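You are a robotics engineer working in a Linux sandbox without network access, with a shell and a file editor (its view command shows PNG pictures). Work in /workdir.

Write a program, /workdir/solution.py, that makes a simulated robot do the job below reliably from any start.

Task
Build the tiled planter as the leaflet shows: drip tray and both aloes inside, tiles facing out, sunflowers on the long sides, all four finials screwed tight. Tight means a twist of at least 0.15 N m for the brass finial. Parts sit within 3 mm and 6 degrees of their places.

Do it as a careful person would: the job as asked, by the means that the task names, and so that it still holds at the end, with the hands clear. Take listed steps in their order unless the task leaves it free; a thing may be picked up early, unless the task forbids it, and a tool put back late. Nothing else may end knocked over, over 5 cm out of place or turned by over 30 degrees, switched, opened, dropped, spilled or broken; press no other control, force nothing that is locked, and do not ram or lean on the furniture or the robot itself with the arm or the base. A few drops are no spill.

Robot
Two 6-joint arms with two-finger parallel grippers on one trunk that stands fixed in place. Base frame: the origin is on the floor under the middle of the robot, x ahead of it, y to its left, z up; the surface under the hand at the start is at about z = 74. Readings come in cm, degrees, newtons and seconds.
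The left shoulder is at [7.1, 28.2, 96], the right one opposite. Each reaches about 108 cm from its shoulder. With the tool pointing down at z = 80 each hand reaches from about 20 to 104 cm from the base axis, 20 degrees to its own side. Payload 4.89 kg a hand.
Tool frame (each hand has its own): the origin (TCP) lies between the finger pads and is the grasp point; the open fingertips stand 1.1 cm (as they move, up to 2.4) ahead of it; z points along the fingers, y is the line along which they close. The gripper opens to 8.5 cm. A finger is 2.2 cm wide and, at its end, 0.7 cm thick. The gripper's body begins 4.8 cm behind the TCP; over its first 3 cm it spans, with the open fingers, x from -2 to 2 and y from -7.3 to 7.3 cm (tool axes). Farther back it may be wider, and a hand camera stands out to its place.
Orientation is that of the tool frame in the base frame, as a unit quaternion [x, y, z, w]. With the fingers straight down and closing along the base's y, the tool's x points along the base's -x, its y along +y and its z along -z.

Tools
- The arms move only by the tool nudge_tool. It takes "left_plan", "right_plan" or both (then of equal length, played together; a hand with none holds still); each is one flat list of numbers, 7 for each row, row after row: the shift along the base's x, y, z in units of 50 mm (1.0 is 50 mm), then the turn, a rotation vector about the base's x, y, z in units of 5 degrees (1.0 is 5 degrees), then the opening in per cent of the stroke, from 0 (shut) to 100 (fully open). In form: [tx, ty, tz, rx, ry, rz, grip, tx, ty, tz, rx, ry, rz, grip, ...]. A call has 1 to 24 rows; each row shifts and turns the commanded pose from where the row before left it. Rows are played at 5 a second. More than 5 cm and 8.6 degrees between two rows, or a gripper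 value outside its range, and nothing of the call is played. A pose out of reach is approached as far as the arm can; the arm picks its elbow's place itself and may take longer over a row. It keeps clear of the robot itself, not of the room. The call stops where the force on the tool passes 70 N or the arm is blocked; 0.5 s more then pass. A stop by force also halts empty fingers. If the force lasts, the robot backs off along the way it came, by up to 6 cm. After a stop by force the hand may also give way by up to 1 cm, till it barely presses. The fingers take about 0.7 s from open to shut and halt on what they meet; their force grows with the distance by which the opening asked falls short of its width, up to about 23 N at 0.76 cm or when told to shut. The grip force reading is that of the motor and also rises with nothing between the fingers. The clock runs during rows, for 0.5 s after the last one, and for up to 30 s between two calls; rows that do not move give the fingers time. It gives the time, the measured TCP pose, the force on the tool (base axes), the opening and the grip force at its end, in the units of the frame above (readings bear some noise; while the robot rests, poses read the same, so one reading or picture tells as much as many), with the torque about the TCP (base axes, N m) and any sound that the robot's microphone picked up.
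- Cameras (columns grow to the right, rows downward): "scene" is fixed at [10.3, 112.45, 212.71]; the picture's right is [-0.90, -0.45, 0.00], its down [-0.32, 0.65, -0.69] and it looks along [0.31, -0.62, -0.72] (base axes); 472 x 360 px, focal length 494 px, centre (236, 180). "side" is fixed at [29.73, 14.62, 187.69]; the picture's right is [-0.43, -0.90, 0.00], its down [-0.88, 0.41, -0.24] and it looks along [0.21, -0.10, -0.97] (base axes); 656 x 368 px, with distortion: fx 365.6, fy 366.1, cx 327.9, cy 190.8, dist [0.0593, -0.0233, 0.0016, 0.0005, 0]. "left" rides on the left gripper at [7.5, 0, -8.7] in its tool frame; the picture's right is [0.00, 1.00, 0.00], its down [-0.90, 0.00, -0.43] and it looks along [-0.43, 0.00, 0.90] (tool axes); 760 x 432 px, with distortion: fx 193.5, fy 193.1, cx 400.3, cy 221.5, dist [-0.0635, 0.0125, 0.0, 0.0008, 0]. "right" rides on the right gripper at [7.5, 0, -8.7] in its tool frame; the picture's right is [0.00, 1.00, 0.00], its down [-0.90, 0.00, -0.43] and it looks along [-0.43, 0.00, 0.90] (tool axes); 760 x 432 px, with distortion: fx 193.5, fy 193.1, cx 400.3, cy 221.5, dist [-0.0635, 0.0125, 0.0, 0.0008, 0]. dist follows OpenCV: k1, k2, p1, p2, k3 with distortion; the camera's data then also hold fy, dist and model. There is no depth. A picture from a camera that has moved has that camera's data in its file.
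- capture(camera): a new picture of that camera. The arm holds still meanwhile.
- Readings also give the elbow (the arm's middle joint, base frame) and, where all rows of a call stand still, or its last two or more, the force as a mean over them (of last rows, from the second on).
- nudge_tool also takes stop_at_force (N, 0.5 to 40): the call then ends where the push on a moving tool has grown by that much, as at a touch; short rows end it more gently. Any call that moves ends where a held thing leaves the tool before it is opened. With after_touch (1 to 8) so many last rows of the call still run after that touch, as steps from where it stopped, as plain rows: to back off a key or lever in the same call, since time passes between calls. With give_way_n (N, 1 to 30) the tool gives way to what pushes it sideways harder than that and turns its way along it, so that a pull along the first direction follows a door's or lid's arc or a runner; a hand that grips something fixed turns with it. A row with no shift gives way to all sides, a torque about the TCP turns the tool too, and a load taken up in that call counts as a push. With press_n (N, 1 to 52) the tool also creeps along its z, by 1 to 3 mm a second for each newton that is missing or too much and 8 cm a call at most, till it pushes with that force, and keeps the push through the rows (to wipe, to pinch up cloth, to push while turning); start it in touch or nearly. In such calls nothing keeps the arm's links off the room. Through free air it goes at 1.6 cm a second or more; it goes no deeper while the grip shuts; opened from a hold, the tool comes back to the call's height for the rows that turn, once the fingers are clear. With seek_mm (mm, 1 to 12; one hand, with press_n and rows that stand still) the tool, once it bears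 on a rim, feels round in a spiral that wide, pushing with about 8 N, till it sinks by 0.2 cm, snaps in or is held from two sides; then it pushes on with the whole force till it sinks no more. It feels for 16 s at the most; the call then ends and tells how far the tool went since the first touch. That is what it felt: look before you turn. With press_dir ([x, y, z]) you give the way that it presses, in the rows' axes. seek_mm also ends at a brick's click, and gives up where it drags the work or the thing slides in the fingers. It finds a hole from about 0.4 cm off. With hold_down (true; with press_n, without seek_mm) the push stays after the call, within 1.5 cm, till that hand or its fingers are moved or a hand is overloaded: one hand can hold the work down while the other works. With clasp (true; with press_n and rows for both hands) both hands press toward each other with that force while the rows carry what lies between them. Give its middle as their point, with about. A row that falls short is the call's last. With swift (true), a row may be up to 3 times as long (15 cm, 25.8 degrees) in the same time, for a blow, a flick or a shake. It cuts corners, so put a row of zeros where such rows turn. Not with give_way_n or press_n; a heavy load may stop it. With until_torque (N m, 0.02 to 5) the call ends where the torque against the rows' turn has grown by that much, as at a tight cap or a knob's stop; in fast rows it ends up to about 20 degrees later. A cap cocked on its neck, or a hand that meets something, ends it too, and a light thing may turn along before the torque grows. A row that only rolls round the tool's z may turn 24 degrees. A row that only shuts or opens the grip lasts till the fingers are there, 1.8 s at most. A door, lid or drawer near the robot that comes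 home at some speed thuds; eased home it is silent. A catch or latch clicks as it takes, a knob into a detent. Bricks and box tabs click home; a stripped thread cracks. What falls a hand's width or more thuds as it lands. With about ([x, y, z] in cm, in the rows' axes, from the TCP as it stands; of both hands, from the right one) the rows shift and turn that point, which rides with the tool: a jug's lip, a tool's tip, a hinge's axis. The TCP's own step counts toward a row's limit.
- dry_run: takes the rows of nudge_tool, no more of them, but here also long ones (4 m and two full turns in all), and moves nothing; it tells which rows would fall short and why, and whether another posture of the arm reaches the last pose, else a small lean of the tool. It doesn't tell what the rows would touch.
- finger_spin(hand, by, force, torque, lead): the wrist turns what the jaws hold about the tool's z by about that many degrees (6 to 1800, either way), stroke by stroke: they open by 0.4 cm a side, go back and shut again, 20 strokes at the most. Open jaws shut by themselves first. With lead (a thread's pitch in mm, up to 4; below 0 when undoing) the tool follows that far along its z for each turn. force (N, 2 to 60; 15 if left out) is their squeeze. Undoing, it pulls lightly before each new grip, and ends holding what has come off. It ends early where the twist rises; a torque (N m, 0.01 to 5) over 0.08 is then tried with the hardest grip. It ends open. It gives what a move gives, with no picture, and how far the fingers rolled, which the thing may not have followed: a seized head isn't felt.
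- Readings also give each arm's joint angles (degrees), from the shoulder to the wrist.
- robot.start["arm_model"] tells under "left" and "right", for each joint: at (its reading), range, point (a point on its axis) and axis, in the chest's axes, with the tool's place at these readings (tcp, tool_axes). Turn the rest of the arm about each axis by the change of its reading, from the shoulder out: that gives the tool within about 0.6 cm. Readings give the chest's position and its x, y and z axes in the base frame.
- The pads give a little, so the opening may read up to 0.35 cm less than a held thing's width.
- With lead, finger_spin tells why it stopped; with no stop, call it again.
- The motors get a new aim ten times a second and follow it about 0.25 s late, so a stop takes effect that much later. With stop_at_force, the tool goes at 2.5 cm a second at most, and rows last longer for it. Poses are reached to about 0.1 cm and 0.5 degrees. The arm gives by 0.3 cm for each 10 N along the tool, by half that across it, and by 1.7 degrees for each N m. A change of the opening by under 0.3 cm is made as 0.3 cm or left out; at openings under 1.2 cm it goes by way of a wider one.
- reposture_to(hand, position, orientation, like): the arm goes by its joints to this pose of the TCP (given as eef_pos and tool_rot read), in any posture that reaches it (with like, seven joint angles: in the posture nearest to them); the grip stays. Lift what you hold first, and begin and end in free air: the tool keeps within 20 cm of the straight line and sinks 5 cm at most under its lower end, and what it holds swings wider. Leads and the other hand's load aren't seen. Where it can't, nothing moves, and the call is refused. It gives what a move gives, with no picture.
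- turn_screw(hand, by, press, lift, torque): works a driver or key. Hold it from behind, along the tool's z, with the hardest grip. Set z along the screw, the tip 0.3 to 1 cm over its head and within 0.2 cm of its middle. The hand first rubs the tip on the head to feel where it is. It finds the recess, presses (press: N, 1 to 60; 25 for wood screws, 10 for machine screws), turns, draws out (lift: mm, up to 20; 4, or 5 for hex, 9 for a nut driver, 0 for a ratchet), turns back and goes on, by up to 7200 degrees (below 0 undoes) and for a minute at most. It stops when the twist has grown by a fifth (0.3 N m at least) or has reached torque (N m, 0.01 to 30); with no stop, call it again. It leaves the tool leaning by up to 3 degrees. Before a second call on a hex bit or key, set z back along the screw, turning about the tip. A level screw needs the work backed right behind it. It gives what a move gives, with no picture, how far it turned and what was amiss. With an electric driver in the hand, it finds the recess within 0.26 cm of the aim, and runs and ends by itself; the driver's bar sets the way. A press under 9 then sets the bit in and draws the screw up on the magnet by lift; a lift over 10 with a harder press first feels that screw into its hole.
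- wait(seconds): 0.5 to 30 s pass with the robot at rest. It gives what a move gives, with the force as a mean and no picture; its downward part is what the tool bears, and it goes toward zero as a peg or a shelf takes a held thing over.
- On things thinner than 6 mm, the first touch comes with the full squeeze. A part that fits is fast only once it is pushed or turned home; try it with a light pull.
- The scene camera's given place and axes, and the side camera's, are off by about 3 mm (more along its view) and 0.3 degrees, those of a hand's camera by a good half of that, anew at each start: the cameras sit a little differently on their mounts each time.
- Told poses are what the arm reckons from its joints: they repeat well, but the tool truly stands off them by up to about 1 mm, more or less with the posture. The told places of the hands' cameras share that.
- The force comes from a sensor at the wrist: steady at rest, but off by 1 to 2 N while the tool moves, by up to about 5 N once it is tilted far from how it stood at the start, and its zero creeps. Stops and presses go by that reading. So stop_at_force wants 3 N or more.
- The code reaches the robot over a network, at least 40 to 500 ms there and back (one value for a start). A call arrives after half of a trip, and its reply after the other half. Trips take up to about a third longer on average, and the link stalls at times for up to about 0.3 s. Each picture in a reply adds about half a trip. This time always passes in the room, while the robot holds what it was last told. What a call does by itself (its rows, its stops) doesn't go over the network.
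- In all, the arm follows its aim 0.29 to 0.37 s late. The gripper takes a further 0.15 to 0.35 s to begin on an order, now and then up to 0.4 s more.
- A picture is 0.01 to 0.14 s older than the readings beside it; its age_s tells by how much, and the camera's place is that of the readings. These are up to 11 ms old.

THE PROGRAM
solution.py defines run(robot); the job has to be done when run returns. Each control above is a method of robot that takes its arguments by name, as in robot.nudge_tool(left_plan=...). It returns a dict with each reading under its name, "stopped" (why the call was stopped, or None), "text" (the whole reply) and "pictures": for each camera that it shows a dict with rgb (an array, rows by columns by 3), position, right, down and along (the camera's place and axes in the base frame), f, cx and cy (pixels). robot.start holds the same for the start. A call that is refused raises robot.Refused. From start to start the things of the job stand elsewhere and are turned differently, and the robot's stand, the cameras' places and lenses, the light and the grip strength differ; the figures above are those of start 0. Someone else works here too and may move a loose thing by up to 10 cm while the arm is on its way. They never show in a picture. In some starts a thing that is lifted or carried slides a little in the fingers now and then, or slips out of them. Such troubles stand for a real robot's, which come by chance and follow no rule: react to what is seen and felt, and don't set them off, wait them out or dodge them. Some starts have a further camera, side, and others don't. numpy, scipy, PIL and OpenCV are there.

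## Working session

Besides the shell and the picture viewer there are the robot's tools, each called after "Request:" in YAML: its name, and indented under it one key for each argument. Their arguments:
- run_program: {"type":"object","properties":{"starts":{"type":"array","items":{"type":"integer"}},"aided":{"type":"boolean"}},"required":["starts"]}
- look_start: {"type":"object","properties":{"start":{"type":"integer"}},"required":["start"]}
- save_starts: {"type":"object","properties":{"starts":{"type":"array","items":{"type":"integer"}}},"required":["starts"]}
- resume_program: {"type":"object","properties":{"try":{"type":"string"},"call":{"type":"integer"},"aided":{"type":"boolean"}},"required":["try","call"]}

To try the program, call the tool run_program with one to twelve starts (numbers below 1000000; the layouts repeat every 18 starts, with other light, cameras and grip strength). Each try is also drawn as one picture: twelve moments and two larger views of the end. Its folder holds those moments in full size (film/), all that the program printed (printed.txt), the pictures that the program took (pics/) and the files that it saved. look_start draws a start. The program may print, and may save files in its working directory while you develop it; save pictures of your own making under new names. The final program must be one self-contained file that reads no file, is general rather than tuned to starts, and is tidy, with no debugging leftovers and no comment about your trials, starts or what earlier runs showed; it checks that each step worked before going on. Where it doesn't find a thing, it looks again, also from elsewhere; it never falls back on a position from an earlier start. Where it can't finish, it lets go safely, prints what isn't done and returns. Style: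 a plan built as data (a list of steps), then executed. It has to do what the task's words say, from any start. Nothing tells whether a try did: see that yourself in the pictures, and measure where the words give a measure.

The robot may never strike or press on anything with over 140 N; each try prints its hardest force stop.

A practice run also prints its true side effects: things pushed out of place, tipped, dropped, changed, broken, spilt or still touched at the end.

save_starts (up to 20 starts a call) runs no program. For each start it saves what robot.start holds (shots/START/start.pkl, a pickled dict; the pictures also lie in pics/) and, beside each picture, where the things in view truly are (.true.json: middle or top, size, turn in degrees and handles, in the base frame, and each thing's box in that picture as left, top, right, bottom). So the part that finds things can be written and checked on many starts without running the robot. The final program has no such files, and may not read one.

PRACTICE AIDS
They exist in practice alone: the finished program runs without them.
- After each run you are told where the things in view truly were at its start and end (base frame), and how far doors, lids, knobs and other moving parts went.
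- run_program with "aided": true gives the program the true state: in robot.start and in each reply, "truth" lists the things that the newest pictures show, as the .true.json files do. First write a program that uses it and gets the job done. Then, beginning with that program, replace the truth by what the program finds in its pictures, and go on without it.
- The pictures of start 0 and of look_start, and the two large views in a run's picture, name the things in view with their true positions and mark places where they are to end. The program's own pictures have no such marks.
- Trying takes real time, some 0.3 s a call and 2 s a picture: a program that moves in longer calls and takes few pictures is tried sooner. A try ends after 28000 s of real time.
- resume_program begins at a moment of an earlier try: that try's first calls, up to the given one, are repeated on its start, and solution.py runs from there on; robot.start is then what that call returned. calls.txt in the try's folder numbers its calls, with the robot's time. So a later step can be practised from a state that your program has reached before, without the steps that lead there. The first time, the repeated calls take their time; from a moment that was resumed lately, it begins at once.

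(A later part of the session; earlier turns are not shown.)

View /workdir/runs/022_start78/film.png

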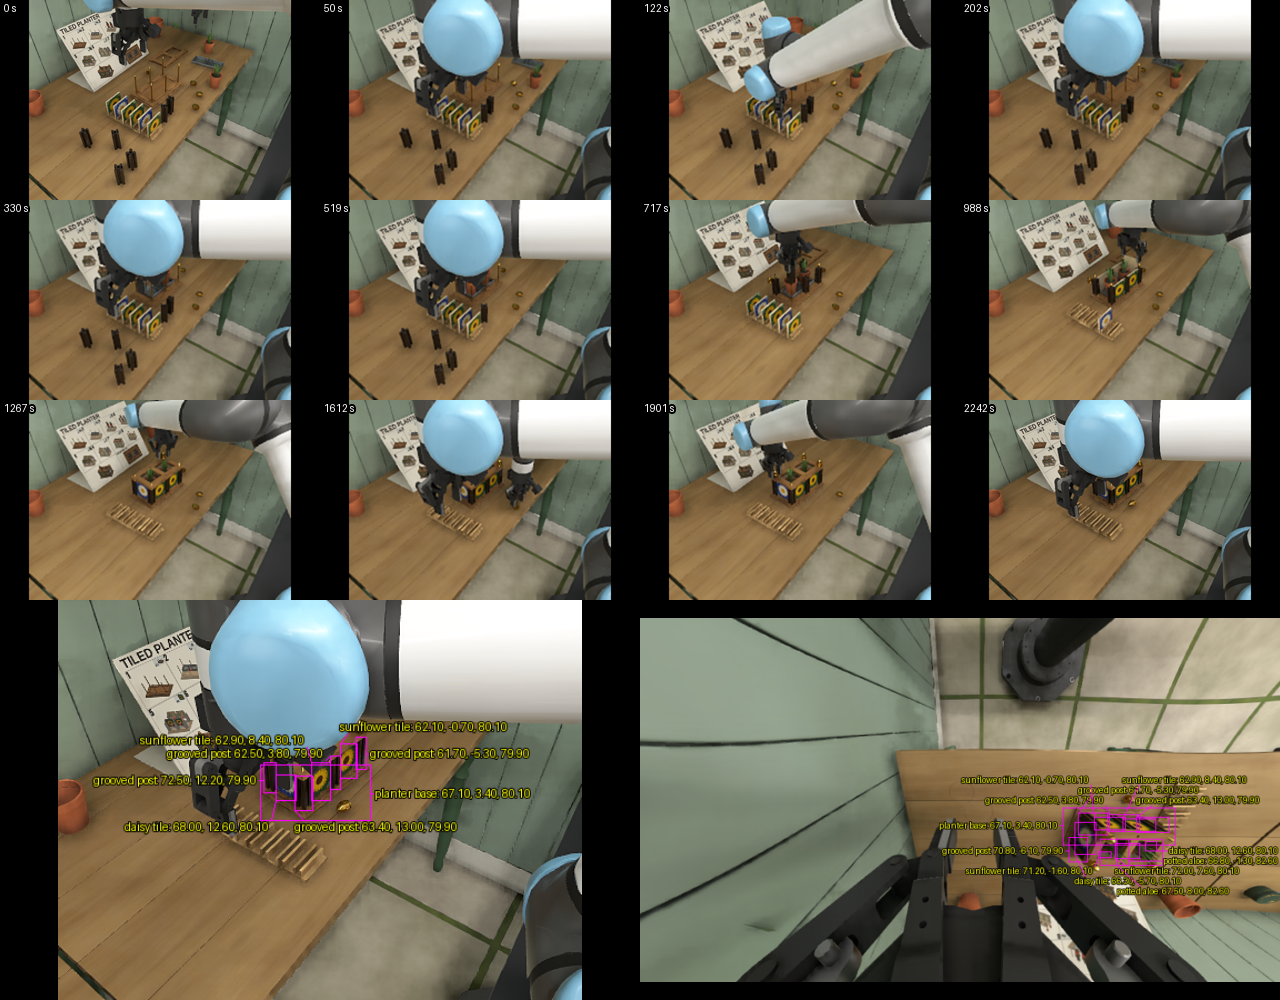

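```bash
cd /workdir; cat src/55_seeing.py
```

```text
# ---------------------------------------------------------------------------------------------
# Moving about and looking
# ---------------------------------------------------------------------------------------------

# Where each hand looks from first: x, y toward its own side, and yaw toward its own side.
SURVEY = (54, 36, 0), (54, 10, 0), (68, 10, 0), (83, 10, -90), (86, 36, -90), (70, 36, 0)
SECOND_SURVEY = (48, 24, 50), (62, 0, -50), (76, 20, 120), (76, 32, -140), (60, 30, 130)
SURVEY_HEIGHT = 104.0
WHOLE_TABLE = (34, 122), (-78, 64)


class Scout(Planner):
    """Moves the hands clear of everything, and keeps track of the things by their cameras."""

    def look(self, arm):
        idle = self.other(arm)
        view = View(arm.picture(), arm.mount, [arm.fingers, idle.fingers, Body(HOUSING, idle.pose)])
        _dev_look(self, arm, view)  # dev
        return view

    def move(self, arm, poses):
        stopped = arm.play(poses)
        self.check_grip(arm)
        if stopped:
            raise Setback(f"the {arm.name} arm was stopped: {stopped}")

    def check_grip(self, arm):
        if arm.load and arm.opening < arm.grasp.width - min(0.6 * arm.grasp.width, 0.9):
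            thing, arm.load = arm.load, None
            thing.ride(None)
            thing.pose = raised(thing.pose, TABLE - thing.corners[:, 2].min())
            thing.lost = True
            raise Setback(f"the {thing.name} slipped out of the fingers")

    def travel(self, arm, goal, opening=None):
        """Goes to the lowest safe pose above a goal; the other arm goes home first."""
        idle = self.other(arm)
        if np.linalg.norm(idle.aim[:3, 3] - idle.home[:3, 3]) > 2:
            self.fly(idle, idle.home)
        return self.fly(arm, goal, opening)

    def fly(self, arm, goal, opening=None):
        way = self.way(arm, goal, self.terrain(), opening or arm.grip)
        if way[0, 2, 3] > arm.aim[2, 3] + 0.3:
            self.move(arm, arm.path(arm.aim, way[0], 2.0)[1:])
        arm.grip = opening or arm.grip
        self.move(arm, way[::-2][::-1])
        return way[-1]

    def look_from(self, point, heading, distance=4.0):
        """A picture of a point from the side of `heading`, taken by the handiest arm that can."""
        terrain, poses = self.terrain(), []
        for aside in (0, 30, -30, 60, -60):
            for far in (distance, distance - 4, distance - 8):
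                spot = point + apply(turn(z=heading + aside), far * X)
                tool = pointing(*spot[:2], TABLE + 14, heading + aside + 180)
                shortfall = terrain.shortfall(apply(tool, gripper(STROKE).skin), 2.0)
                tool = raised(tool, max(shortfall, 0))
                penalty = abs(aside) / 10 + distance - far
                poses += [(penalty + self.comfort(arm, tool[None], terrain, 1)[0]
                           + np.linalg.norm(arm.aim[:3, 3] - spot) / 15, arm, tool)
                          for arm in self.arms if not arm.load]
        cost, arm, tool = min(poses, key=lambda entry: entry[0])
        if np.isinf(cost):
            return []
        self.travel(arm, tool, STROKE)
        return [self.look(arm)]

    def survey(self, stations):
        """The views of each arm from a round of stations."""
        views = {}
        for arm in self.arms:
            for x, y, yaw in stations:
                goal = pointing(x, arm.side * y, SURVEY_HEIGHT, arm.side * yaw)
                if self.tabletop:
                    self.travel(arm, goal, STROKE)
                else:
                    self.move(arm, arm.path(arm.aim, goal)[1:])
                views[self.look(arm)] = arm
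            self.move(arm, arm.path(arm.aim, arm.home)[1:])
        return views

    def find_parts(self):
        """Maps the table, looking again from other places if parts are missing."""
        self.things, self.tabletop = [], None
        for arm in self.arms:
            arm.grip = STROKE
            above = raised(arm.aim, max(SURVEY_HEIGHT - arm.aim[2, 3], 0))
            self.move(arm, arm.path(arm.aim, above))
        second = self.arms[1]
        self.move(second, second.path(second.aim, second.home)[1:])
        self.overview = self.survey(SURVEY)
        board = Board(self.overview, *WHOLE_TABLE)
        self.tabletop, self.things = Tabletop(board), board.find_leaflet()
        for stances, least in ((1, FAIR_FIT), (1, FAINT_FIT), (3, FAINT_FIT)):
            for kind, count in INVENTORY:
                self.things += board.find(kind, count - len(self.of_kind(kind)), self.things,
                                          kind.stances[:stances], self.tabletop, least)
                if kind is TILE and not self.of_kind(RACK) and len(self.of_kind(TILE)) == count:
                    self.things.append(rack_under(self.of_kind(TILE)))
            self.tabletop.find_clutter(board, self.things)
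            missing = [kind.name for kind, count in INVENTORY if len(self.of_kind(kind)) < count]
            if not missing:
                return
            if least == FAIR_FIT:
                self.overview.update(self.survey(SECOND_SURVEY))
        raise Setback(f"not found: {', '.join(missing)}")

    def calibrate(self):
        """Finds how each camera sits on its hand, from views all around one spot."""
        for arm in self.arms[::-1]:
            spot = self.base.middle
            toward = unit((arm.shoulder - spot) * (1, 1, 0))
            spot = spot + toward * max(4 - arm.slack(np.r_[spot[:2], 98]), 0)
            heading = np.degrees(np.arctan2(-toward[1], -toward[0])) + 10 * arm.side
            views = []
            for yaw, height in ((-120, 17), (-40, 23), (40, 17), (120, 23)):
                self.travel(arm, pointing(*spot[:2], TABLE + height, heading - arm.side * yaw))
                views.append(self.look(arm))
            near = [thing for thing in self.things if thing.kind not in (LEAFLET, RACK, ALOE)
                    and np.linalg.norm(thing.middle - spot) < 14 + thing.shape.radius]
            scores = [fit_resting(thing, views, self.things, 0.3, (10, 4, 2)).score
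                      for thing in near]
            note(f"near {[(t.kind.name, round(s, 2)) for t, s in zip(near, scores)]}")  # dev
            near = [thing for thing, score in zip(near, scores) if score > FAIR_FIT - 0.1]
            if self.base not in near:
                self.base.lost = True
                raise Setback("the base is not where it was")
            self.overview.update(dict.fromkeys(views, arm))
            own = [view for view, taker in self.overview.items() if taker is arm]
            fit = Fit([(thing, view) for thing in near for view in views],
                      [Freedom([arm, *own], "mount", [0.17, 0.17, 0.3] + [0.2] * 3)]
                      + [resting_freedom(thing, 0.3) for thing in near], self.things, (5, 3, 2))
            note(f"mount {arm.name} {show(arm.mount)} {fit.score:.2f} {[t.name for t in near]}")  # dev
            if fit.score < FAIR_FIT:
                raise Setback(f"the {arm.name} camera could not be calibrated")
        for thing in self.standing(self.of_kind(LEAFLET)):
            found = self.refit(thing, best_views(thing, self.overview, 4), FAIR_FIT)
            thing.lost = not found and thing.kind is not RACK
        self.overview.clear()

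    def read_tile(self, tile):
        """Looks at the faces of a standing tile till its flower shows."""
        for side, distance in ((-90, 4), (90, 4), (-90, 8), (90, 8)):
            if not tile.motif:
                views = self.look_from(tile.middle, yaw_of(tile.pose) + side, distance)
                for each in self.of_kind(TILE):
                    if not each.motif:
                        read_motif(each, views, self.things)

    def read_tiles(self):
        loose = [tile for tile in self.of_kind(TILE) if not tile.seat]
        for tile in loose:
            self.read_tile(tile)
        motifs = [tile.motif for tile in self.of_kind(TILE)]
        if any(motifs.count(motif) != count for motif, count in MOTIFS.items()):
            for tile in loose:
                tile.lost = not tile.motif
                if motifs.count(tile.motif) > MOTIFS.get(tile.motif, 0):
                    tile.motif = None
            raise Setback("the flowers on the tiles could not be told apart")

    def refit(self, thing, views, least=None):
        """Updates the pose of a thing that rests; tells whether it is there."""
        if thing is self.base or (thing.kind is FINIAL and thing.seat):
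            return self.refit_base(views)
        kind, stance, others = thing.kind, stance_of(thing), neighbours(thing, self.things)
        poses = [[about(thing.middle, turn(z=stance.period * k / stance.starts)) @ thing.pose
                  for k in range(stance.starts)]]
        least = least or (FAINT_FIT if kind.shape.radius > 8 else SURE_FIT)
        for offsets, enough in (([0], GOOD_FIT), ([-0.7, 0, 0.7], least)):
            shifts = [shift(x, y) for x, y in lattice(offsets, offsets)]
            results = [best_guess([Thing(kind, by @ pose) for pose in group for by in shifts],
                                  views, others, 0.3, (10, 4, 2)) for group in poses]
            score, best = max(results, key=lambda result: result[0] + 0.04 * (result is results[0]))
            note(f"  refit {thing.name} {show(best.pose)} moved {show(inverse(thing.pose) @ best.pose)} score {score:.2f} {[round(float(r[0]), 2) for r in results[1:] and results]} {_dev_truth(best)}", 2)  # dev
            if score > enough:
                thing.pose = best.pose
                return True
            poses += [[guess.pose for guess in guesses(kind, [other], *thing.middle[:2], 0)]
                      for other in kind.stances if kind is FINIAL and other is not stance]
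        return False

    def refit_base(self, views, without=None):
        """Updates the base's pose from its own edges and those of the parts that it carries."""
        base, before = self.base, self.base.pose
        pairs = [(thing, view) for view in views for thing in [base, *self.riders(base)]
                 if thing.kind not in (ALOE, TRAY) and not thing.misplaced and thing is not without]
        for offsets, enough in (([0], SURE_FIT), ([-0.6, 0, 0.6], FAIR_FIT)):
            results = []
            for x, y in lattice(offsets, offsets):
                base.pose = shift(x, y) @ before
                freedom = resting_freedom(base, 0.25, sway=0.08)
                fit = Fit(pairs, [freedom], self.things, (9, 4, 2), search_grid(freedom))
                results.append((fit.score, *base.middle[:2], yaw_of(base.pose)))
            score, x, y, yaw = max(results)
            base.pose = placed(x, y, TABLE, yaw) if score > enough else before
            note(f"  base {show(base.pose)} moved {show(inverse(before) @ base.pose)} score {score:.2f} support {fit.support:.0f} {_dev_truth(base)}", 2)  # dev
            if score > enough:
                return True
        return False

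    def search(self, thing):
        """Finds a thing that is not where it was: first around that place, then anywhere."""
        kind = self.loaded_kind(thing)
        known = [other for other in self.standing([thing, *self.riders(thing)])
                 if not other.lost and {other.kind.name, kind.name} != {RACK.name, TILE.name}]
        least = FAIR_FIT if thing.kind in (BASE, RACK) else SURE_FIT
        for spot in self.likely_spots(thing, kind, known):
            views = [self.look_around(spot, heading) for heading in (180, 60, -60)]
            reach = 15 + thing.shape.radius
            area = [(max(at - reach, low), min(at + reach, high))
                    for at, (low, high) in zip(spot, WHOLE_TABLE)]
            found = Board(views, *area).find(kind, 1, known, kind.stances, self.tabletop, least)
            if found:
                self.adopt(thing, found[0])
                return
        thing.lost = False
        raise Setback(f"the {thing.name} was not found again")

    def loaded_kind(self, thing):
        """A thing's kind, with the shape that it has together with the parts on it."""
        parts = [part for part in self.riders(thing) if not part.misplaced]
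        if not parts:
            return thing.kind
        shape = Shape([Solid(apply(inverse(thing.pose) @ part.pose, solid.corners), solid.drawn)
                       for part in [thing, *parts] for solid in part.shape.solids])
        tops = {round(part.corners[:, 2].max() - TABLE - 0.3)
                for part in parts if part.kind is not ALOE}
        stance = Stance(np.eye(4), "edges", (0.9, 1.8, *tops), 360)
        return thing.kind._replace(shape=shape, stances=[stance])

    def likely_spots(self, thing, kind, known):
        yield thing.middle
        board = Board(self.survey(SURVEY), *WHOLE_TABLE)
        for candidate in board.find(kind, 3, known, kind.stances, self.tabletop, FAINT_FIT):
            yield candidate.middle

    def adopt(self, thing, found):
        """Takes over the pose at which a lost thing was found."""
        loaded = bool(self.riders(thing))
        thing.ride(None)
        flipped = loaded and abs(wrap(yaw_of(found.pose) - yaw_of(thing.pose))) > 90
        thing.pose = found.pose @ turn(z=180 * flipped)
        thing.seat, thing.misplaced, thing.lost = None, False, False
        note(f"found {thing.name} at {show(thing.pose)} {_dev_truth(thing)}")  # dev
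        if thing is self.base:
            self.reserved = [thing.pose] if loaded else []
        elif thing.kind is TILE and stance_of(thing) is TILE.stances[0]:
            thing.motif = found.motif
            self.read_tile(thing)
        elif thing.kind is TILE and not found.motif:
            thing.pose = thing.pose @ turn(z=180 * (thing.pose[2, 1] < 0))

    def look_around(self, point, heading):
        arm = max(self.arms, key=lambda arm: min(arm.slack(point + 22 * UP), 10)
                  - np.linalg.norm(arm.aim[:3, 3] - point) / 10)
        spot = np.r_[point[:2], TABLE + 24]
        spot[1] = max(spot[1], self.tabletop.wall + 22)
        spot += unit((arm.shoulder - spot) * (1, 1, 0)) * max(2 - arm.slack(spot), 0)
        self.travel(arm, pointing(*spot, heading + 180), STROKE)
        return self.look(arm)
```

```bash
cd /workdir; for r in runs/020_start* runs/022_start*; do awk -v r=${r#runs/} '/\] take /{t=$0; sub(/^\[[^]]*\] take /,"",t); gsub(/\[[^]]*\]/,"",t); n++} /SETBACK/{s=$0; sub(/^\[[^]]*\] SETBACK /,"",s); if (s !~ /no way/) print r, "|", s, "|", t} END{print r, "takes", n}' $r/log.txt; done | cut -c1-190; sed -n '/c661 p133\]  *grasp/,+4p' runs/022_start78/log.txt | cut -c1-260;  sed -n '/c691 p139\]  *grasp/,+4p' runs/022_start78/log.txt | cut -c1-260
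```

```text
020_start55 takes 32
020_start56 takes 37
020_start57 | fit sunflower tile 4 of 4: the sunflower tile slipped out of the fingers  | sunflower tile  left lean 0 cost 0.4 to 
020_start57 | screw on finial 4 of 4: the finial slipped out of the fingers  | finial  left lean 55 cost 7.4 to 
020_start57 takes 39
020_start58 | stand the base within reach: the base did not arrive at its site  | base  left lean 0 cost 0.0 to 
020_start58 | screw on finial 3 of 4: the finial slipped out of the fingers  | finial  right lean 0 cost 0.3 to 
020_start58 | screw on finial 4 of 4: the finial could not be located well enough  | finial  right lean 45 cost 7.7 to 
020_start58 takes 43
020_start59 | stand the base within reach: the base did not arrive at its site  | base  right lean 0 cost 0.6 to 
020_start59 | fit post 1 of 6: the post slipped out of the fingers  | post  right lean 12 cost 2.4 to 
020_start59 | fit post 5 of 6: the post slipped out of the fingers  | post  left lean 0 cost 2.8 to 
020_start59 | fit daisy tile 2 of 2: the daisy tile slipped out of the fingers  | daisy tile  left lean 0 cost 0.7 to 
020_start59 | screw on finial 3 of 4: the finial slipped out of the fingers  | finial  right lean 0 cost 0.0 to 
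020_start59 takes 34
020_start60 takes 32
020_start61 | fit post 3 of 6: the post does not sit right  | post  left lean 0 cost 1.3 to 
020_start61 | fit post 3 of 6: the post does not sit right  | post  left lean 0 cost 1.3 to 
020_start61 | fit post 3 of 6: the post does not sit right  | post  left lean 0 cost 1.3 to 
020_start61 | fit post 3 of 6: the post does not sit right  | post  left lean 0 cost 1.3 to 
020_start61 | fit post 3 of 6: the post does not sit right  | post  left lean 0 cost 1.2 to 
020_start61 | fit post 3 of 6: the post does not sit right  | post  left lean 0 cost 1.2 to 
020_start61 | fit post 3 of 6: the post does not sit right  | post  left lean 0 cost 1.2 to 
020_start61 takes 45
020_start62 | fit sunflower tile 4 of 4: the sunflower tile slipped out of the fingers  | sunflower tile  left lean 0 cost 0.0 to 
020_start62 | fit frame 1 of 1: the frame slipped out of the fingers  | frame  right lean 0 cost 7.3 to 
020_start62 takes 31
020_start63 takes 32
020_start64 takes 29
020_start65 takes 32
020_start66 | fit tray 1 of 1: the tray slipped out of the fingers  | tray  right lean 0 cost 0.1 to 
020_start66 | screw on finial 2 of 4: the finial slipped out of the fingers  | finial  left lean 45 cost 11.3 to 
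020_start66 takes 35
022_start67 | fit daisy tile 2 of 2: the daisy tile slipped out of the fingers  | daisy tile  left lean 0 cost 0.0 to 
022_start67 | fit frame 1 of 1: the frame does not sit right  | frame  right lean 23 cost 9.7 to 
022_start67 takes 21
022_start68 takes 31
022_start69 takes 29
022_start70 | screw on finial 2 of 4: the finial slipped out of the fingers  | finial  left lean 0 cost 0.0 to 
022_start70 | screw on finial 2 of 4: the left arm was stopped: stopped in row 2 (left hand): the held thing left the tool; the commanded pose is now the measured one  | finial  left lean 0 
022_start70 takes 29
022_start71 | fit tray 1 of 1: the fingers missed the tray  | tray  right lean 0 cost 0.3 to 
022_start71 takes 31
022_start72 takes 28
022_start73 | fit post 1 of 6: the left hand met something  | post  left lean 0 cost 3.1 to 
022_start73 | fit post 1 of 6: the left hand met something  | post  left lean 0 cost 3.1 to 
022_start73 | fit post 4 of 6: the post slipped out of the fingers  | post  left lean 0 cost 1.2 to 
022_start73 takes 34
022_start74 takes 35
022_start75 | fit tray 1 of 1: the tray does not sit right  | tray  right lean 0 cost 0.4 to 
022_start75 | fit tray 1 of 1: the tray does not sit right  | tray  right lean 0 cost 0.7 to 
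022_start75 takes 41
022_start76 | fit frame 1 of 1: the frame does not sit right  | frame  right lean 28 cost 10.8 to 
022_start76 takes 17
022_start77 takes 27
022_start78 | screw on finial 3 of 4: the finial slipped out of the fingers  | finial  right lean 0 cost 10.2 to 
022_start78 | screw on finial 4 of 4: the finial slipped out of the fingers  | finial  left lean 55 cost 8.0 to 
022_start78 | screw on finial 4 of 4: the finial slipped out of the fingers  | finial  left lean 45 cost 9.6 to 
022_start78 takes 36
[2855 c661 p133]   grasp opening 2.48 of 2.48 err [-0.01, -0.04, 0.01][-0.1, -0.0, 0.1] F [-2.6  0.   1.7]
[2857 c662 p133]     left nudge [] t1979.7 [50.06, -0.41, 78.11][88.3, -98.3, 46.0] o2.48 F[-2.7, 1.3, 1.2] M[0.12, -0.16, 0.29]   
[2860 c663 p133]     left nudge [] t1983.1 [49.41, 0.24, 80.48][25.2, -174.5, 0.9] o0.0 F[0.7, 0.4, 2.1] M[-0.05, 0.08, 0.0] stopped in row 14 (left hand): the held thing left the tool  
[2860 c663 p133] SETBACK screw on finial 4 of 4: the finial slipped out of the fingers 
[2862 c664 p133]     left nudge [] t1985.7 [49.55, 0.28, 98.07][0.0, 180.0, -0.2] o8.51 F[-0.1, -0.6, 1.5] M[0.08, 0.01, -0.01]   
[2928 c691 p139]   grasp opening 2.39 of 2.48 err [0.0, -0.0, -0.06][0.2, -0.0, -0.2] F [-2.9  0.   1.5]
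[2930 c692 p139]     left nudge [] t2060.7 [49.97, 11.3, 78.37][95.3, -104.9, 39.4] o2.39 F[-2.6, -0.7, 1.0] M[0.27, -0.24, 0.21]   
[2934 c693 p139]     left nudge [] t2064.1 [49.25, 10.96, 80.45][-27.0, 172.9, 1.4] o0.0 F[0.5, -0.6, 1.7] M[0.08, 0.11, 0.0] stopped in row 14 (left hand): the held thing left the tool  
[2934 c693 p139] SETBACK screw on finial 4 of 4: the finial slipped out of the fingers 
[2936 c694 p139]     left nudge [] t2066.7 [49.71, 11.2, 97.95][0.0, 180.0, 0.2] o8.51 F[-0.7, 0.5, 0.7] M[-0.08, -0.08, -0.02]   
```

```bash
cd /workdir; cp -r src dev/src022; cat dev/ed.py; cat src/05_dev.py; cat dev/lib.py; cat src/10_geometry.py | sed -n 1,140p
```

```text
def sub(f,a,b,cnt=1):
    f='/workdir/src/'+f; s=open(f).read(); assert s.count(a)>=1,(f,a); open(f,'w').write(s.replace(a,b,cnt))
def between(f,a,b,new):
    f='/workdir/src/'+f; s=open(f).read(); i=s.index(a); j=s.index(b,i) if b else len(s); open(f,'w').write(s[:i]+new+s[j:])
import pickle, resource, sys, time, traceback  # dev
_LEVEL, _T0, _STATE = [0], time.time(), {"calls": 0, "pics": 0}  # dev
def note(text, level=1):  # dev
    if level <= _LEVEL[0]: print(text)  # dev
    _LOG.write("[%d c%d p%d] %s\n" % (time.time() - _T0, _STATE["calls"], _STATE["pics"], text)); _LOG.flush()  # dev
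_LOG = open("log.txt", "w")  # dev
def show(pose): return "%s%s" % (np.round(pose[:3, 3], 2).tolist(), np.round(rotation_vector(pose), 1).tolist())  # dev
_CFG = {}  # dev
def _dev_truth(thing):  # dev
    os_ = [o for o in (_STATE.get("truth") or []) if isinstance(o, dict) and thing.kind.name in o["name"].split()[-1]]  # dev
    if not os_: return ""  # dev
    o = min(os_, key=lambda o: np.linalg.norm(np.array(o["centre"]) - thing.middle))  # dev
    return "TRUTH d%s yaw %.0f tilt %s/%.0f" % ((thing.middle - o["centre"]).round(2).tolist(), wrap(yaw_of(thing.pose) - o.get("yaw", 0), 90), o.get("tilt"), angle_between(thing.pose[:3, 2], UP))  # dev
def _dev_dump(b):  # dev
    idx = {id(t): i for i, t in enumerate(b.things)}; idx.update({id(a): a.name for a in b.arms})  # dev
    return {"things": [(t.kind.name, t.offset, idx.get(id(t.carrier)), t.motif, None if t.seat is None else [s is t.seat for s in SEATS].index(True), t.misplaced, t.lost) for t in b.things], "reserved": b.reserved, "read": {k: v for k, v in b.arms[0].link.readings.items() if k not in ("pictures", "text", "truth")},  # dev
            "arms": [(a.aim, a.grip, a.mount, idx.get(id(a.load)), a.grasp and tuple(a.grasp)) for a in b.arms], "calls": _STATE["calls"], "truth": _STATE.get("truth")}  # dev
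def _dev_load(b, d):  # dev
    kinds = {k.name: k for k in (BASE, TRAY, ALOE, POST, TILE, FRAME, FINIAL, RACK, LEAFLET)}  # dev
    b.things = [Thing(kinds[r[0]], r[1]) for r in d["things"]]; b.reserved = d["reserved"]  # dev
    for t, r in zip(b.things, d["things"]): t.carrier = None if r[2] is None else b.arms[r[2] == "right"] if isinstance(r[2], str) else b.things[r[2]]; t.motif = r[3]; t.seat = None if r[4] is None else SEATS[r[4]]; t.misplaced, t.lost = r[5:7]  # dev
    for a, r in zip(b.arms, d["arms"]): a.aim, a.grip, a.mount = r[:3]; a.load = None if r[3] is None else b.things[r[3]]; a.grasp = r[4] and Grasp(*r[4][:3], False)  # dev
def _dev_look(b, arm, view):  # dev
    for o in (_STATE.get("truth") or []) if b.tabletop and b.things else []:  # dev
        ds = [np.linalg.norm(t.middle - o["centre"]) for t in b.things if t.kind.name in o["name"].split()[-1]]  # dev
        if ds and min(ds) > 0.7 and (o["name"], *np.round(o["centre"])) not in _STATE.setdefault("told", set()): _STATE["told"].add((o["name"], *np.round(o["centre"]))); note(f"MISMATCH {o['name']} {o['centre']} yaw {o['yaw']} tilt {o['tilt']} by {min(ds):.1f}", 2)  # dev
    pickle.dump({**_dev_dump(b), "cam": arm.name, "view": (view.told, view.focal, view.centre, view.lens)}, open("look%04d.pkl" % _STATE["calls"], "wb"))  # dev
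def _dev_step(b, number, step):  # dev
    note(f"== {number} {step.name} t{b.arms[0].link.readings['time']} cpu {time.process_time():.0f} mem {resource.getrusage(0).ru_maxrss // 1024}", 2)  # dev
    if b.tabletop: pickle.dump(_dev_dump(b), open("step%02d.pkl" % number, "wb"))  # dev
    if number == 1 or (b.tabletop and _STATE.pop("resumed", 0)): pickle.dump((b.tabletop.__dict__, b.arms[0].link.robot.start.get("arm_model") or _STATE.get("model")), open("top.pkl", "wb"))  # dev
    return number < _CFG.get("until", 99)  # dev
def _dev_resume(b):  # dev
    if "resume" not in _CFG: return 0  # dev
    run_, n = _CFG["resume"]; d = pickle.load(open(f"/workdir/runs/{run_}/step{n:02d}.pkl", "rb")); _dev_load(b, d); _STATE["calls"] = d["calls"]; _STATE["resumed"] = 1  # dev
    b.tabletop = Tabletop.__new__(Tabletop); b.tabletop.__dict__, _STATE["model"] = pickle.load(open(f"/workdir/runs/{run_}/top.pkl", "rb"))  # dev
    return n  # dev
import sys,time,glob,json; sys.path.insert(0,'/workdir/dev')
from ld import *
for _f in sorted(glob.glob('/workdir/src/*.py')): exec(compile(open(_f).read(),_f,'exec'))
def tool(r,h=None):
    h=h or r['cam']; T=shift(*r['read'][h+'_eef_pos']); T[:3,:3]=Rotation.from_quat(r['read'][h+'_tool_rot']).as_matrix(); return T
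def views(run,pat,mount=None):
    vs=[]
    for r in load(run,pat):
        v=View(r['pic'],mount,[Body(gripper(round(r['read'][r['cam']+'_opening'],1)),tool(r))]); v.cam=r["cam"]; v.rgb=r["pic"]["rgb"]; vs.append(v)
    return vs
def rname(i): return ('011_start%d' if i<9 else '012_start%d')%i
def truth(i):
    t={}
    for f in glob.glob(f'/workdir/shots/{i}/pics/*.true.json'):
        for o in json.load(open(f))['things']: t[(o['name'],tuple(o['centre']))]=o
    return list(t.values())
def draw(v,bodies,S=4,pad=15,others=(),crop=True):
    tr=[Trace(b,v,2,[o for o in others if o is not b]) for b in bodies]; px=np.vstack([t.pixels for t in tr])
    if not len(px): return np.zeros((8,8,3),np.uint8)
    lo=np.maximum(px.min(0)-pad,0).astype(int); hi=(px.max(0)+pad).astype(int)
    if not crop: lo=np.array([0,0]); hi=np.array([760,432])
    im=up(v.rgb[lo[1]:hi[1],lo[0]:hi[0]],S)
    for p in px: cv2.circle(im,tuple(np.round(((p-lo+.5)*S-.5)*8).astype(int)),5,(0,255,255),-1,cv2.LINE_AA,3)
    return im
import pickle as _pk
from PIL import Image as _Im
class _FakeArm:
    def __init__(s,name,read,rec):
        s.name=name; s.read=read; s.aim,s.grip,s.mount=rec[:3]; s.load=None; s.grasp=None
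    @property
    def pose(s):
        T=shift(*s.read[s.name+'_eef_pos']); T[:3,:3]=Rotation.from_quat(s.read[s.name+'_tool_rot']).as_matrix(); return T
    @property
    def opening(s): return float(np.clip(s.read[s.name+'_opening'],0,STROKE))
    @property
    def fingers(s): return Body(gripper(round(s.opening, 1)), s.pose)
def look(run,n):
    """returns (builder-like, arm, view, dump) for look n of a run"""
    d=_pk.load(open(f'/workdir/runs/{run}/look{n:04d}.pkl','rb'))
    fs=sorted(glob.glob(f'/workdir/runs/{run}/pics/*_{d["cam"]}.png'))
    told,focal,centre,lens=d['view']
    best=None
    for f in fs:
        j=json.load(open(f[:-4]+'.json')); e=np.linalg.norm(np.array(j['position'])-told[:3,3])+1e-4*abs(int(f.split('/')[-1].split('_')[0])-n)
        if best is None or e<best[0]: best=(e,f)
    rgb=np.array(_Im.open(best[1]).convert('RGB'))
    arms=[_FakeArm(nm,d['read'],r) for nm,r in zip(('left','right'),d['arms'])]
    b=Builder(arms); _dev_load(b,d)
    arm=arms[d['cam']=='right']
    pic={'rgb':rgb,'right':told[:3,0],'down':told[:3,1],'along':told[:3,2],'position':told[:3,3],'f':focal[0],'fy':focal[1],'cx':centre[0]+.5,'cy':centre[1]+.5,'dist':lens}
    o=arms[d["cam"]!="right"]; v=View(pic,arm.mount,[arm.fingers,o.fingers,Body(HOUSING,o.pose)]); v.file=best[1]; v.rgb=rgb
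    _STATE['truth']=d.get('truth')
    return b,arm,v,d
# ---------------------------------------------------------------------------------------------
# Poses
# ---------------------------------------------------------------------------------------------

X, Y, UP = np.eye(3)


def shift(x=0.0, y=0.0, z=0.0):
    pose = np.eye(4)
    pose[:3, 3] = x, y, z
    return pose


def turn(x=0.0, y=0.0, z=0.0):
    """The pose for a rotation vector."""
    pose = np.eye(4)
    pose[:3, :3] = Rotation.from_rotvec([x, y, z], degrees=True).as_matrix()
    return pose


def placed(x, y, z, yaw=0.0):
    return shift(x, y, z) @ turn(z=yaw)


def inverse(pose):
    back = np.eye(4)
    back[:3, :3] = pose[:3, :3].T
    back[:3, 3] = -pose[:3, :3].T @ pose[:3, 3]
    return back


def apply(pose, points):
    return np.asarray(points, float) @ pose[:3, :3].T + pose[:3, 3]


def apply_each(poses, points):
    """The points at each of several poses."""
    return points @ poses[:, :3, :3].transpose(0, 2, 1) + poses[:, None, :3, 3]


def about(point, pose):
    """A motion made about a point instead of the origin."""
    return shift(*point) @ pose @ shift(*-np.asarray(point, float))


def nudged(pose, step):
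    """The pose after a shift and a turn (six numbers) along its own axes."""
    return pose @ shift(*step[:3]) @ turn(*step[3:])


def rotation_vector(matrix):
    return Rotation.from_matrix(matrix[:3, :3]).as_rotvec(degrees=True)


def distances(pose, other):
    """The distance and the angle between two poses."""
    change = inverse(pose) @ other
    return np.linalg.norm(change[:3, 3]), np.linalg.norm(rotation_vector(change))


def raised(pose, height):
    return shift(z=height) @ pose


def level_with(pose, other):
    return raised(pose, other[2, 3] - pose[2, 3])


def angle_between(one, other):
    return np.degrees(np.arccos(np.clip(np.sum(one * other, -1), -1, 1)))


def yaw_of(pose):
    return np.degrees(np.arctan2(pose[1, 0], pose[0, 0]))


def wrap(angle, period=360.0):
    return (angle + period / 2) % period - period / 2


def unit(vectors):
    vectors = np.asarray(vectors, float)
    return vectors / np.maximum(np.linalg.norm(vectors, axis=-1, keepdims=True), 1e-9)


def lattice(*axes):
    return np.stack(np.meshgrid(*axes, indexing="ij"), -1).reshape(-1, len(axes))


# ---------------------------------------------------------------------------------------------
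# Shapes: unions of convex solids, with the edges that a camera sees on them
# ---------------------------------------------------------------------------------------------

EDGE_STEP = 0.3


class Solid:
    """The convex hull of some corners. `drawn` tells whether its edges are looked for."""

    def __init__(self, corners, drawn=True):
        self.corners = np.asarray(corners, float)
        self.hull = ConvexHull(self.corners)
        self.planes = np.unique(np.round(self.hull.equations, 5), axis=0)
        self.middle = (self.corners.min(0) + self.corners.max(0)) / 2
        self.radius = np.linalg.norm(self.corners - self.middle, axis=1).max()
        self.drawn = drawn

    def edges(self):
        """Each edge as its two ends and the normals of its two faces."""
        normals = self.hull.equations[:, :3]
        for face, (corners, beside) in enumerate(zip(self.hull.simplices, self.hull.neighbors)):
            for k, other in enumerate(beside):
                if other > face and normals[face] @ normals[other] < 0.9999:
                    yield *self.corners[np.delete(corners, k)], normals[face], normals[other]

    def skin(self, step):
        """Points on the surface, about a step apart or closer."""
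        patches = [self.corners]
        for a, b, c in self.corners[self.hull.simplices]:
            count = int(max(map(np.linalg.norm, (b - a, c - a, c - b))) / step) + 1
            shares = lattice(*[np.linspace(0, 1, count + 1)] * 2)
            patches.append(a + shares[shares.sum(1) < 1.001] @ [b - a, c - a])
        return np.vstack(patches)

    def outline_points(self):
        return np.vstack([np.linspace(a, b, 2 + int(np.linalg.norm(b - a) / 2))
                          for a, b, _, _ in self.edges()])

    def distance(self, points):
        """Negative inside; outside it is the distance from the farthest face's plane."""
        return (points @ self.planes[:, :3].T + self.planes[:, 3]).max(-1)

    def crossed(self, points, eye, slack):
        """Whether the solid, shrunk by `slack`, lies between each point and the eye."""
        here = points @ self.planes[:, :3].T + self.planes[:, 3] + slack
        there = self.planes[:, :3] @ eye + self.planes[:, 3] + slack
        with np.errstate(divide="ignore", invalid="ignore"):
            at = here / (here - there)
        enter = np.where(here > 0, np.where(there > 0, 2.0, at), 0.0).max(1)
```

```bash
cd /workdir; echo "73:"; grep -n -B7 -A1 "SETBACK.*met something" runs/022_start73/log.txt | cut -c1-250; echo "71:"; grep -n -B9 -A7 "SETBACK.*missed" runs/022_start71/log.txt | cut -c1-250
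```

```text
73:
354-[578 c217 p56]     left nudge [] t519.1 [70.63, 28.75, 82.4][27.7, -177.9, 0.2] o2.41 F[-0.8, -0.3, 0.1] M[0.08, -0.13, 0.02]   
355-[578 c217 p56]   grasp opening 2.41 of 2.4 err [0.02, 0.04, 0.01][0.1, 0.0, 0.0] F [-0.8 -0.3  0.1]
356-[580 c218 p56]     left nudge [] t520.6 [70.65, 28.74, 84.92][27.7, -177.9, 0.2] o2.41 F[0.2, -0.4, -0.6] M[0.08, 0.01, -0.02]   TRUTH d[0.08, 0.04, 1.92] yaw -0 tilt 1/0
357-[585 c219 p56]     left nudge [] t524.7 [75.23, -10.46, 97.34][46.2, 173.8, 0.5] o2.41 F[-0.8, -0.5, -0.2] M[0.1, -0.13, 0.01]   TRUTH d[0.07, -0.05, 1.94] yaw 0 tilt 1/0
358-[586 c220 p57] MISMATCH grooved post [75.2, -10.4, 91.1] yaw -120.0 tilt 1 by 1.9
359-[586 c220 p57]   base [75.66, -0.24, 74.0][0.0, 0.0, 60.2] moved [-0.06, 0.14, 0.0][0.0, 0.0, 0.1] score 0.66 support 800 TRUTH d[-0.04, -0.24, 0.05] yaw 0 tilt 0/0
360-[588 c221 p57]     left nudge ['stop_'] t526.7 [75.12, -10.45, 96.6][46.0, 173.9, 0.4] o2.41 F[-0.5, -0.4, 0.7] M[0.13, -0.08, 0.01] stopped in row 4 (left hand): the force on the tool changed by as much as was asked  TRUTH d[0.06, -0.05, 1.9] ya
361:[588 c221 p57] SETBACK fit post 1 of 6: the left hand met something 
362-[592 c222 p57]     left nudge [] t529.5 [67.94, -21.95, 84.89][46.0, 173.8, -0.2] o2.41 F[-0.7, -0.1, -0.6] M[0.04, -0.11, 0.0]   TRUTH d[0.08, -0.08, 1.89] yaw 0 tilt 1/0
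363-[593 c223 p57]     left nudge ['stop_'] t530.9 [67.94, -22.0, 84.31][46.0, 173.9, 0.0] o2.41 F[-0.3, -1.1, 0.1] M[0.2, -0.01, 0.01] stopped in row 3 (left hand): the force on the tool changed by as much as was asked  TRUTH d[0.07, -0.01, 1.91] ya
364:[593 c223 p57] SETBACK fit post 1 of 6: the left hand met something 
365-[595 c224 p57]     left nudge [] t532.2 [67.96, -21.98, 84.91][46.0, 173.9, 0.0] o2.41 F[-0.1, -0.7, 0.0] M[0.12, -0.02, 0.0]   TRUTH d[0.09, -0.09, 1.91] yaw 0 tilt 1/0
71:
179-[314 c79 p25] take tray [69.32, -27.36, 74.0][0.0, 0.0, 91.9] right lean 0 cost 0.3 to [65.88, -7.73, 75.83][-0.0, -0.0, -176.3]
180-[315 c80 p25]     right nudge [] t220.4 [69.3, -27.35, 80.88][-2.9, 179.9, -0.2] o2.13 F[-0.2, 1.2, 0.2] M[-0.16, 0.0, 0.0]   
181-[317 c81 p26]   refit tray [69.32, -27.48, 74.0][0.0, 0.0, 92.0] moved [-0.12, -0.0, 0.0][0.0, 0.0, 0.1] score 0.35 [] TRUTH d[6.22, -0.38, 0.0] yaw 0 tilt 0/0
182-[317 c81 p26]   refit tray [69.31, -27.17, 74.0][0.0, 0.0, 92.1] moved [0.18, -0.0, 0.0][0.0, 0.0, 0.1] score 0.35 [] TRUTH d[6.21, -0.07, 0.0] yaw 0 tilt 0/0
183-[318 c82 p26]     right nudge ['stop_'] t222.6 [69.31, -27.16, 80.91][3.2, -179.7, -0.0] o2.13 F[0.2, 0.5, 0.5] M[-0.08, 0.04, 0.01]   
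184-[320 c83 p26]     right nudge ['stop_'] t225.9 [69.34, -27.21, 77.7][3.2, -179.7, -0.0] o2.13 F[-0.1, 1.0, 0.0] M[-0.14, -0.02, 0.01]   
185-[321 c84 p26]     right nudge [] t228.0 [69.35, -27.21, 77.71][3.2, -179.7, -0.0] o0.0 F[-0.3, 0.9, -0.5] M[-0.13, -0.04, 0.01]   
186-[321 c84 p26]   grasp opening 0.0 of 0.41 err [-0.04, -0.04, 0.03][-0.0, 0.2, 0.0] F [-0.3  0.9 -0.5]
187-[323 c85 p26]     right nudge [] t230.1 [69.35, -27.21, 77.71][3.2, -179.7, -0.0] o2.07 F[-0.1, 1.2, -0.6] M[-0.17, -0.02, 0.01]   
188:[323 c85 p26] SETBACK fit tray 1 of 1: the fingers missed the tray 
189-[324 c86 p26]     right nudge [] t231.8 [69.33, -27.18, 80.9][3.2, -179.7, -0.0] o2.07 F[-0.1, 0.9, 0.0] M[-0.11, -0.02, 0.02]   
190-[326 c87 p26]     right nudge [] t235.7 [69.32, -27.21, 98.03][0.4, -179.9, -0.4] o8.51 F[0.4, 1.4, -0.6] M[-0.19, 0.08, 0.0]   
191-[331 c89 p27]     right nudge [] t241.3 [69.33, -27.21, 98.02][156.0, 89.9, 0.2] o8.51 F[-0.1, 0.9, 0.6] M[-0.12, 0.0, -0.01]   
192-[337 c91 p28]     right nudge [] t247.8 [69.34, -27.22, 98.01][-51.6, 172.3, 0.4] o8.51 F[-0.4, 0.7, -0.9] M[-0.06, -0.03, 0.01]   
193-[339 c92 p28]     right nudge [] t251.6 [69.35, -27.23, 98.0][155.8, -89.9, 0.0] o8.51 F[-0.7, 0.0, 0.0] M[0.02, -0.1, 0.0]   
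194-[341 c93 p29]    tray 0.57 0.89 [ 63.3 -27.1  75.7]
195-[341 c93 p29]    tray 0.10 0.16 [ 49.3 -43.9  75.7]
```

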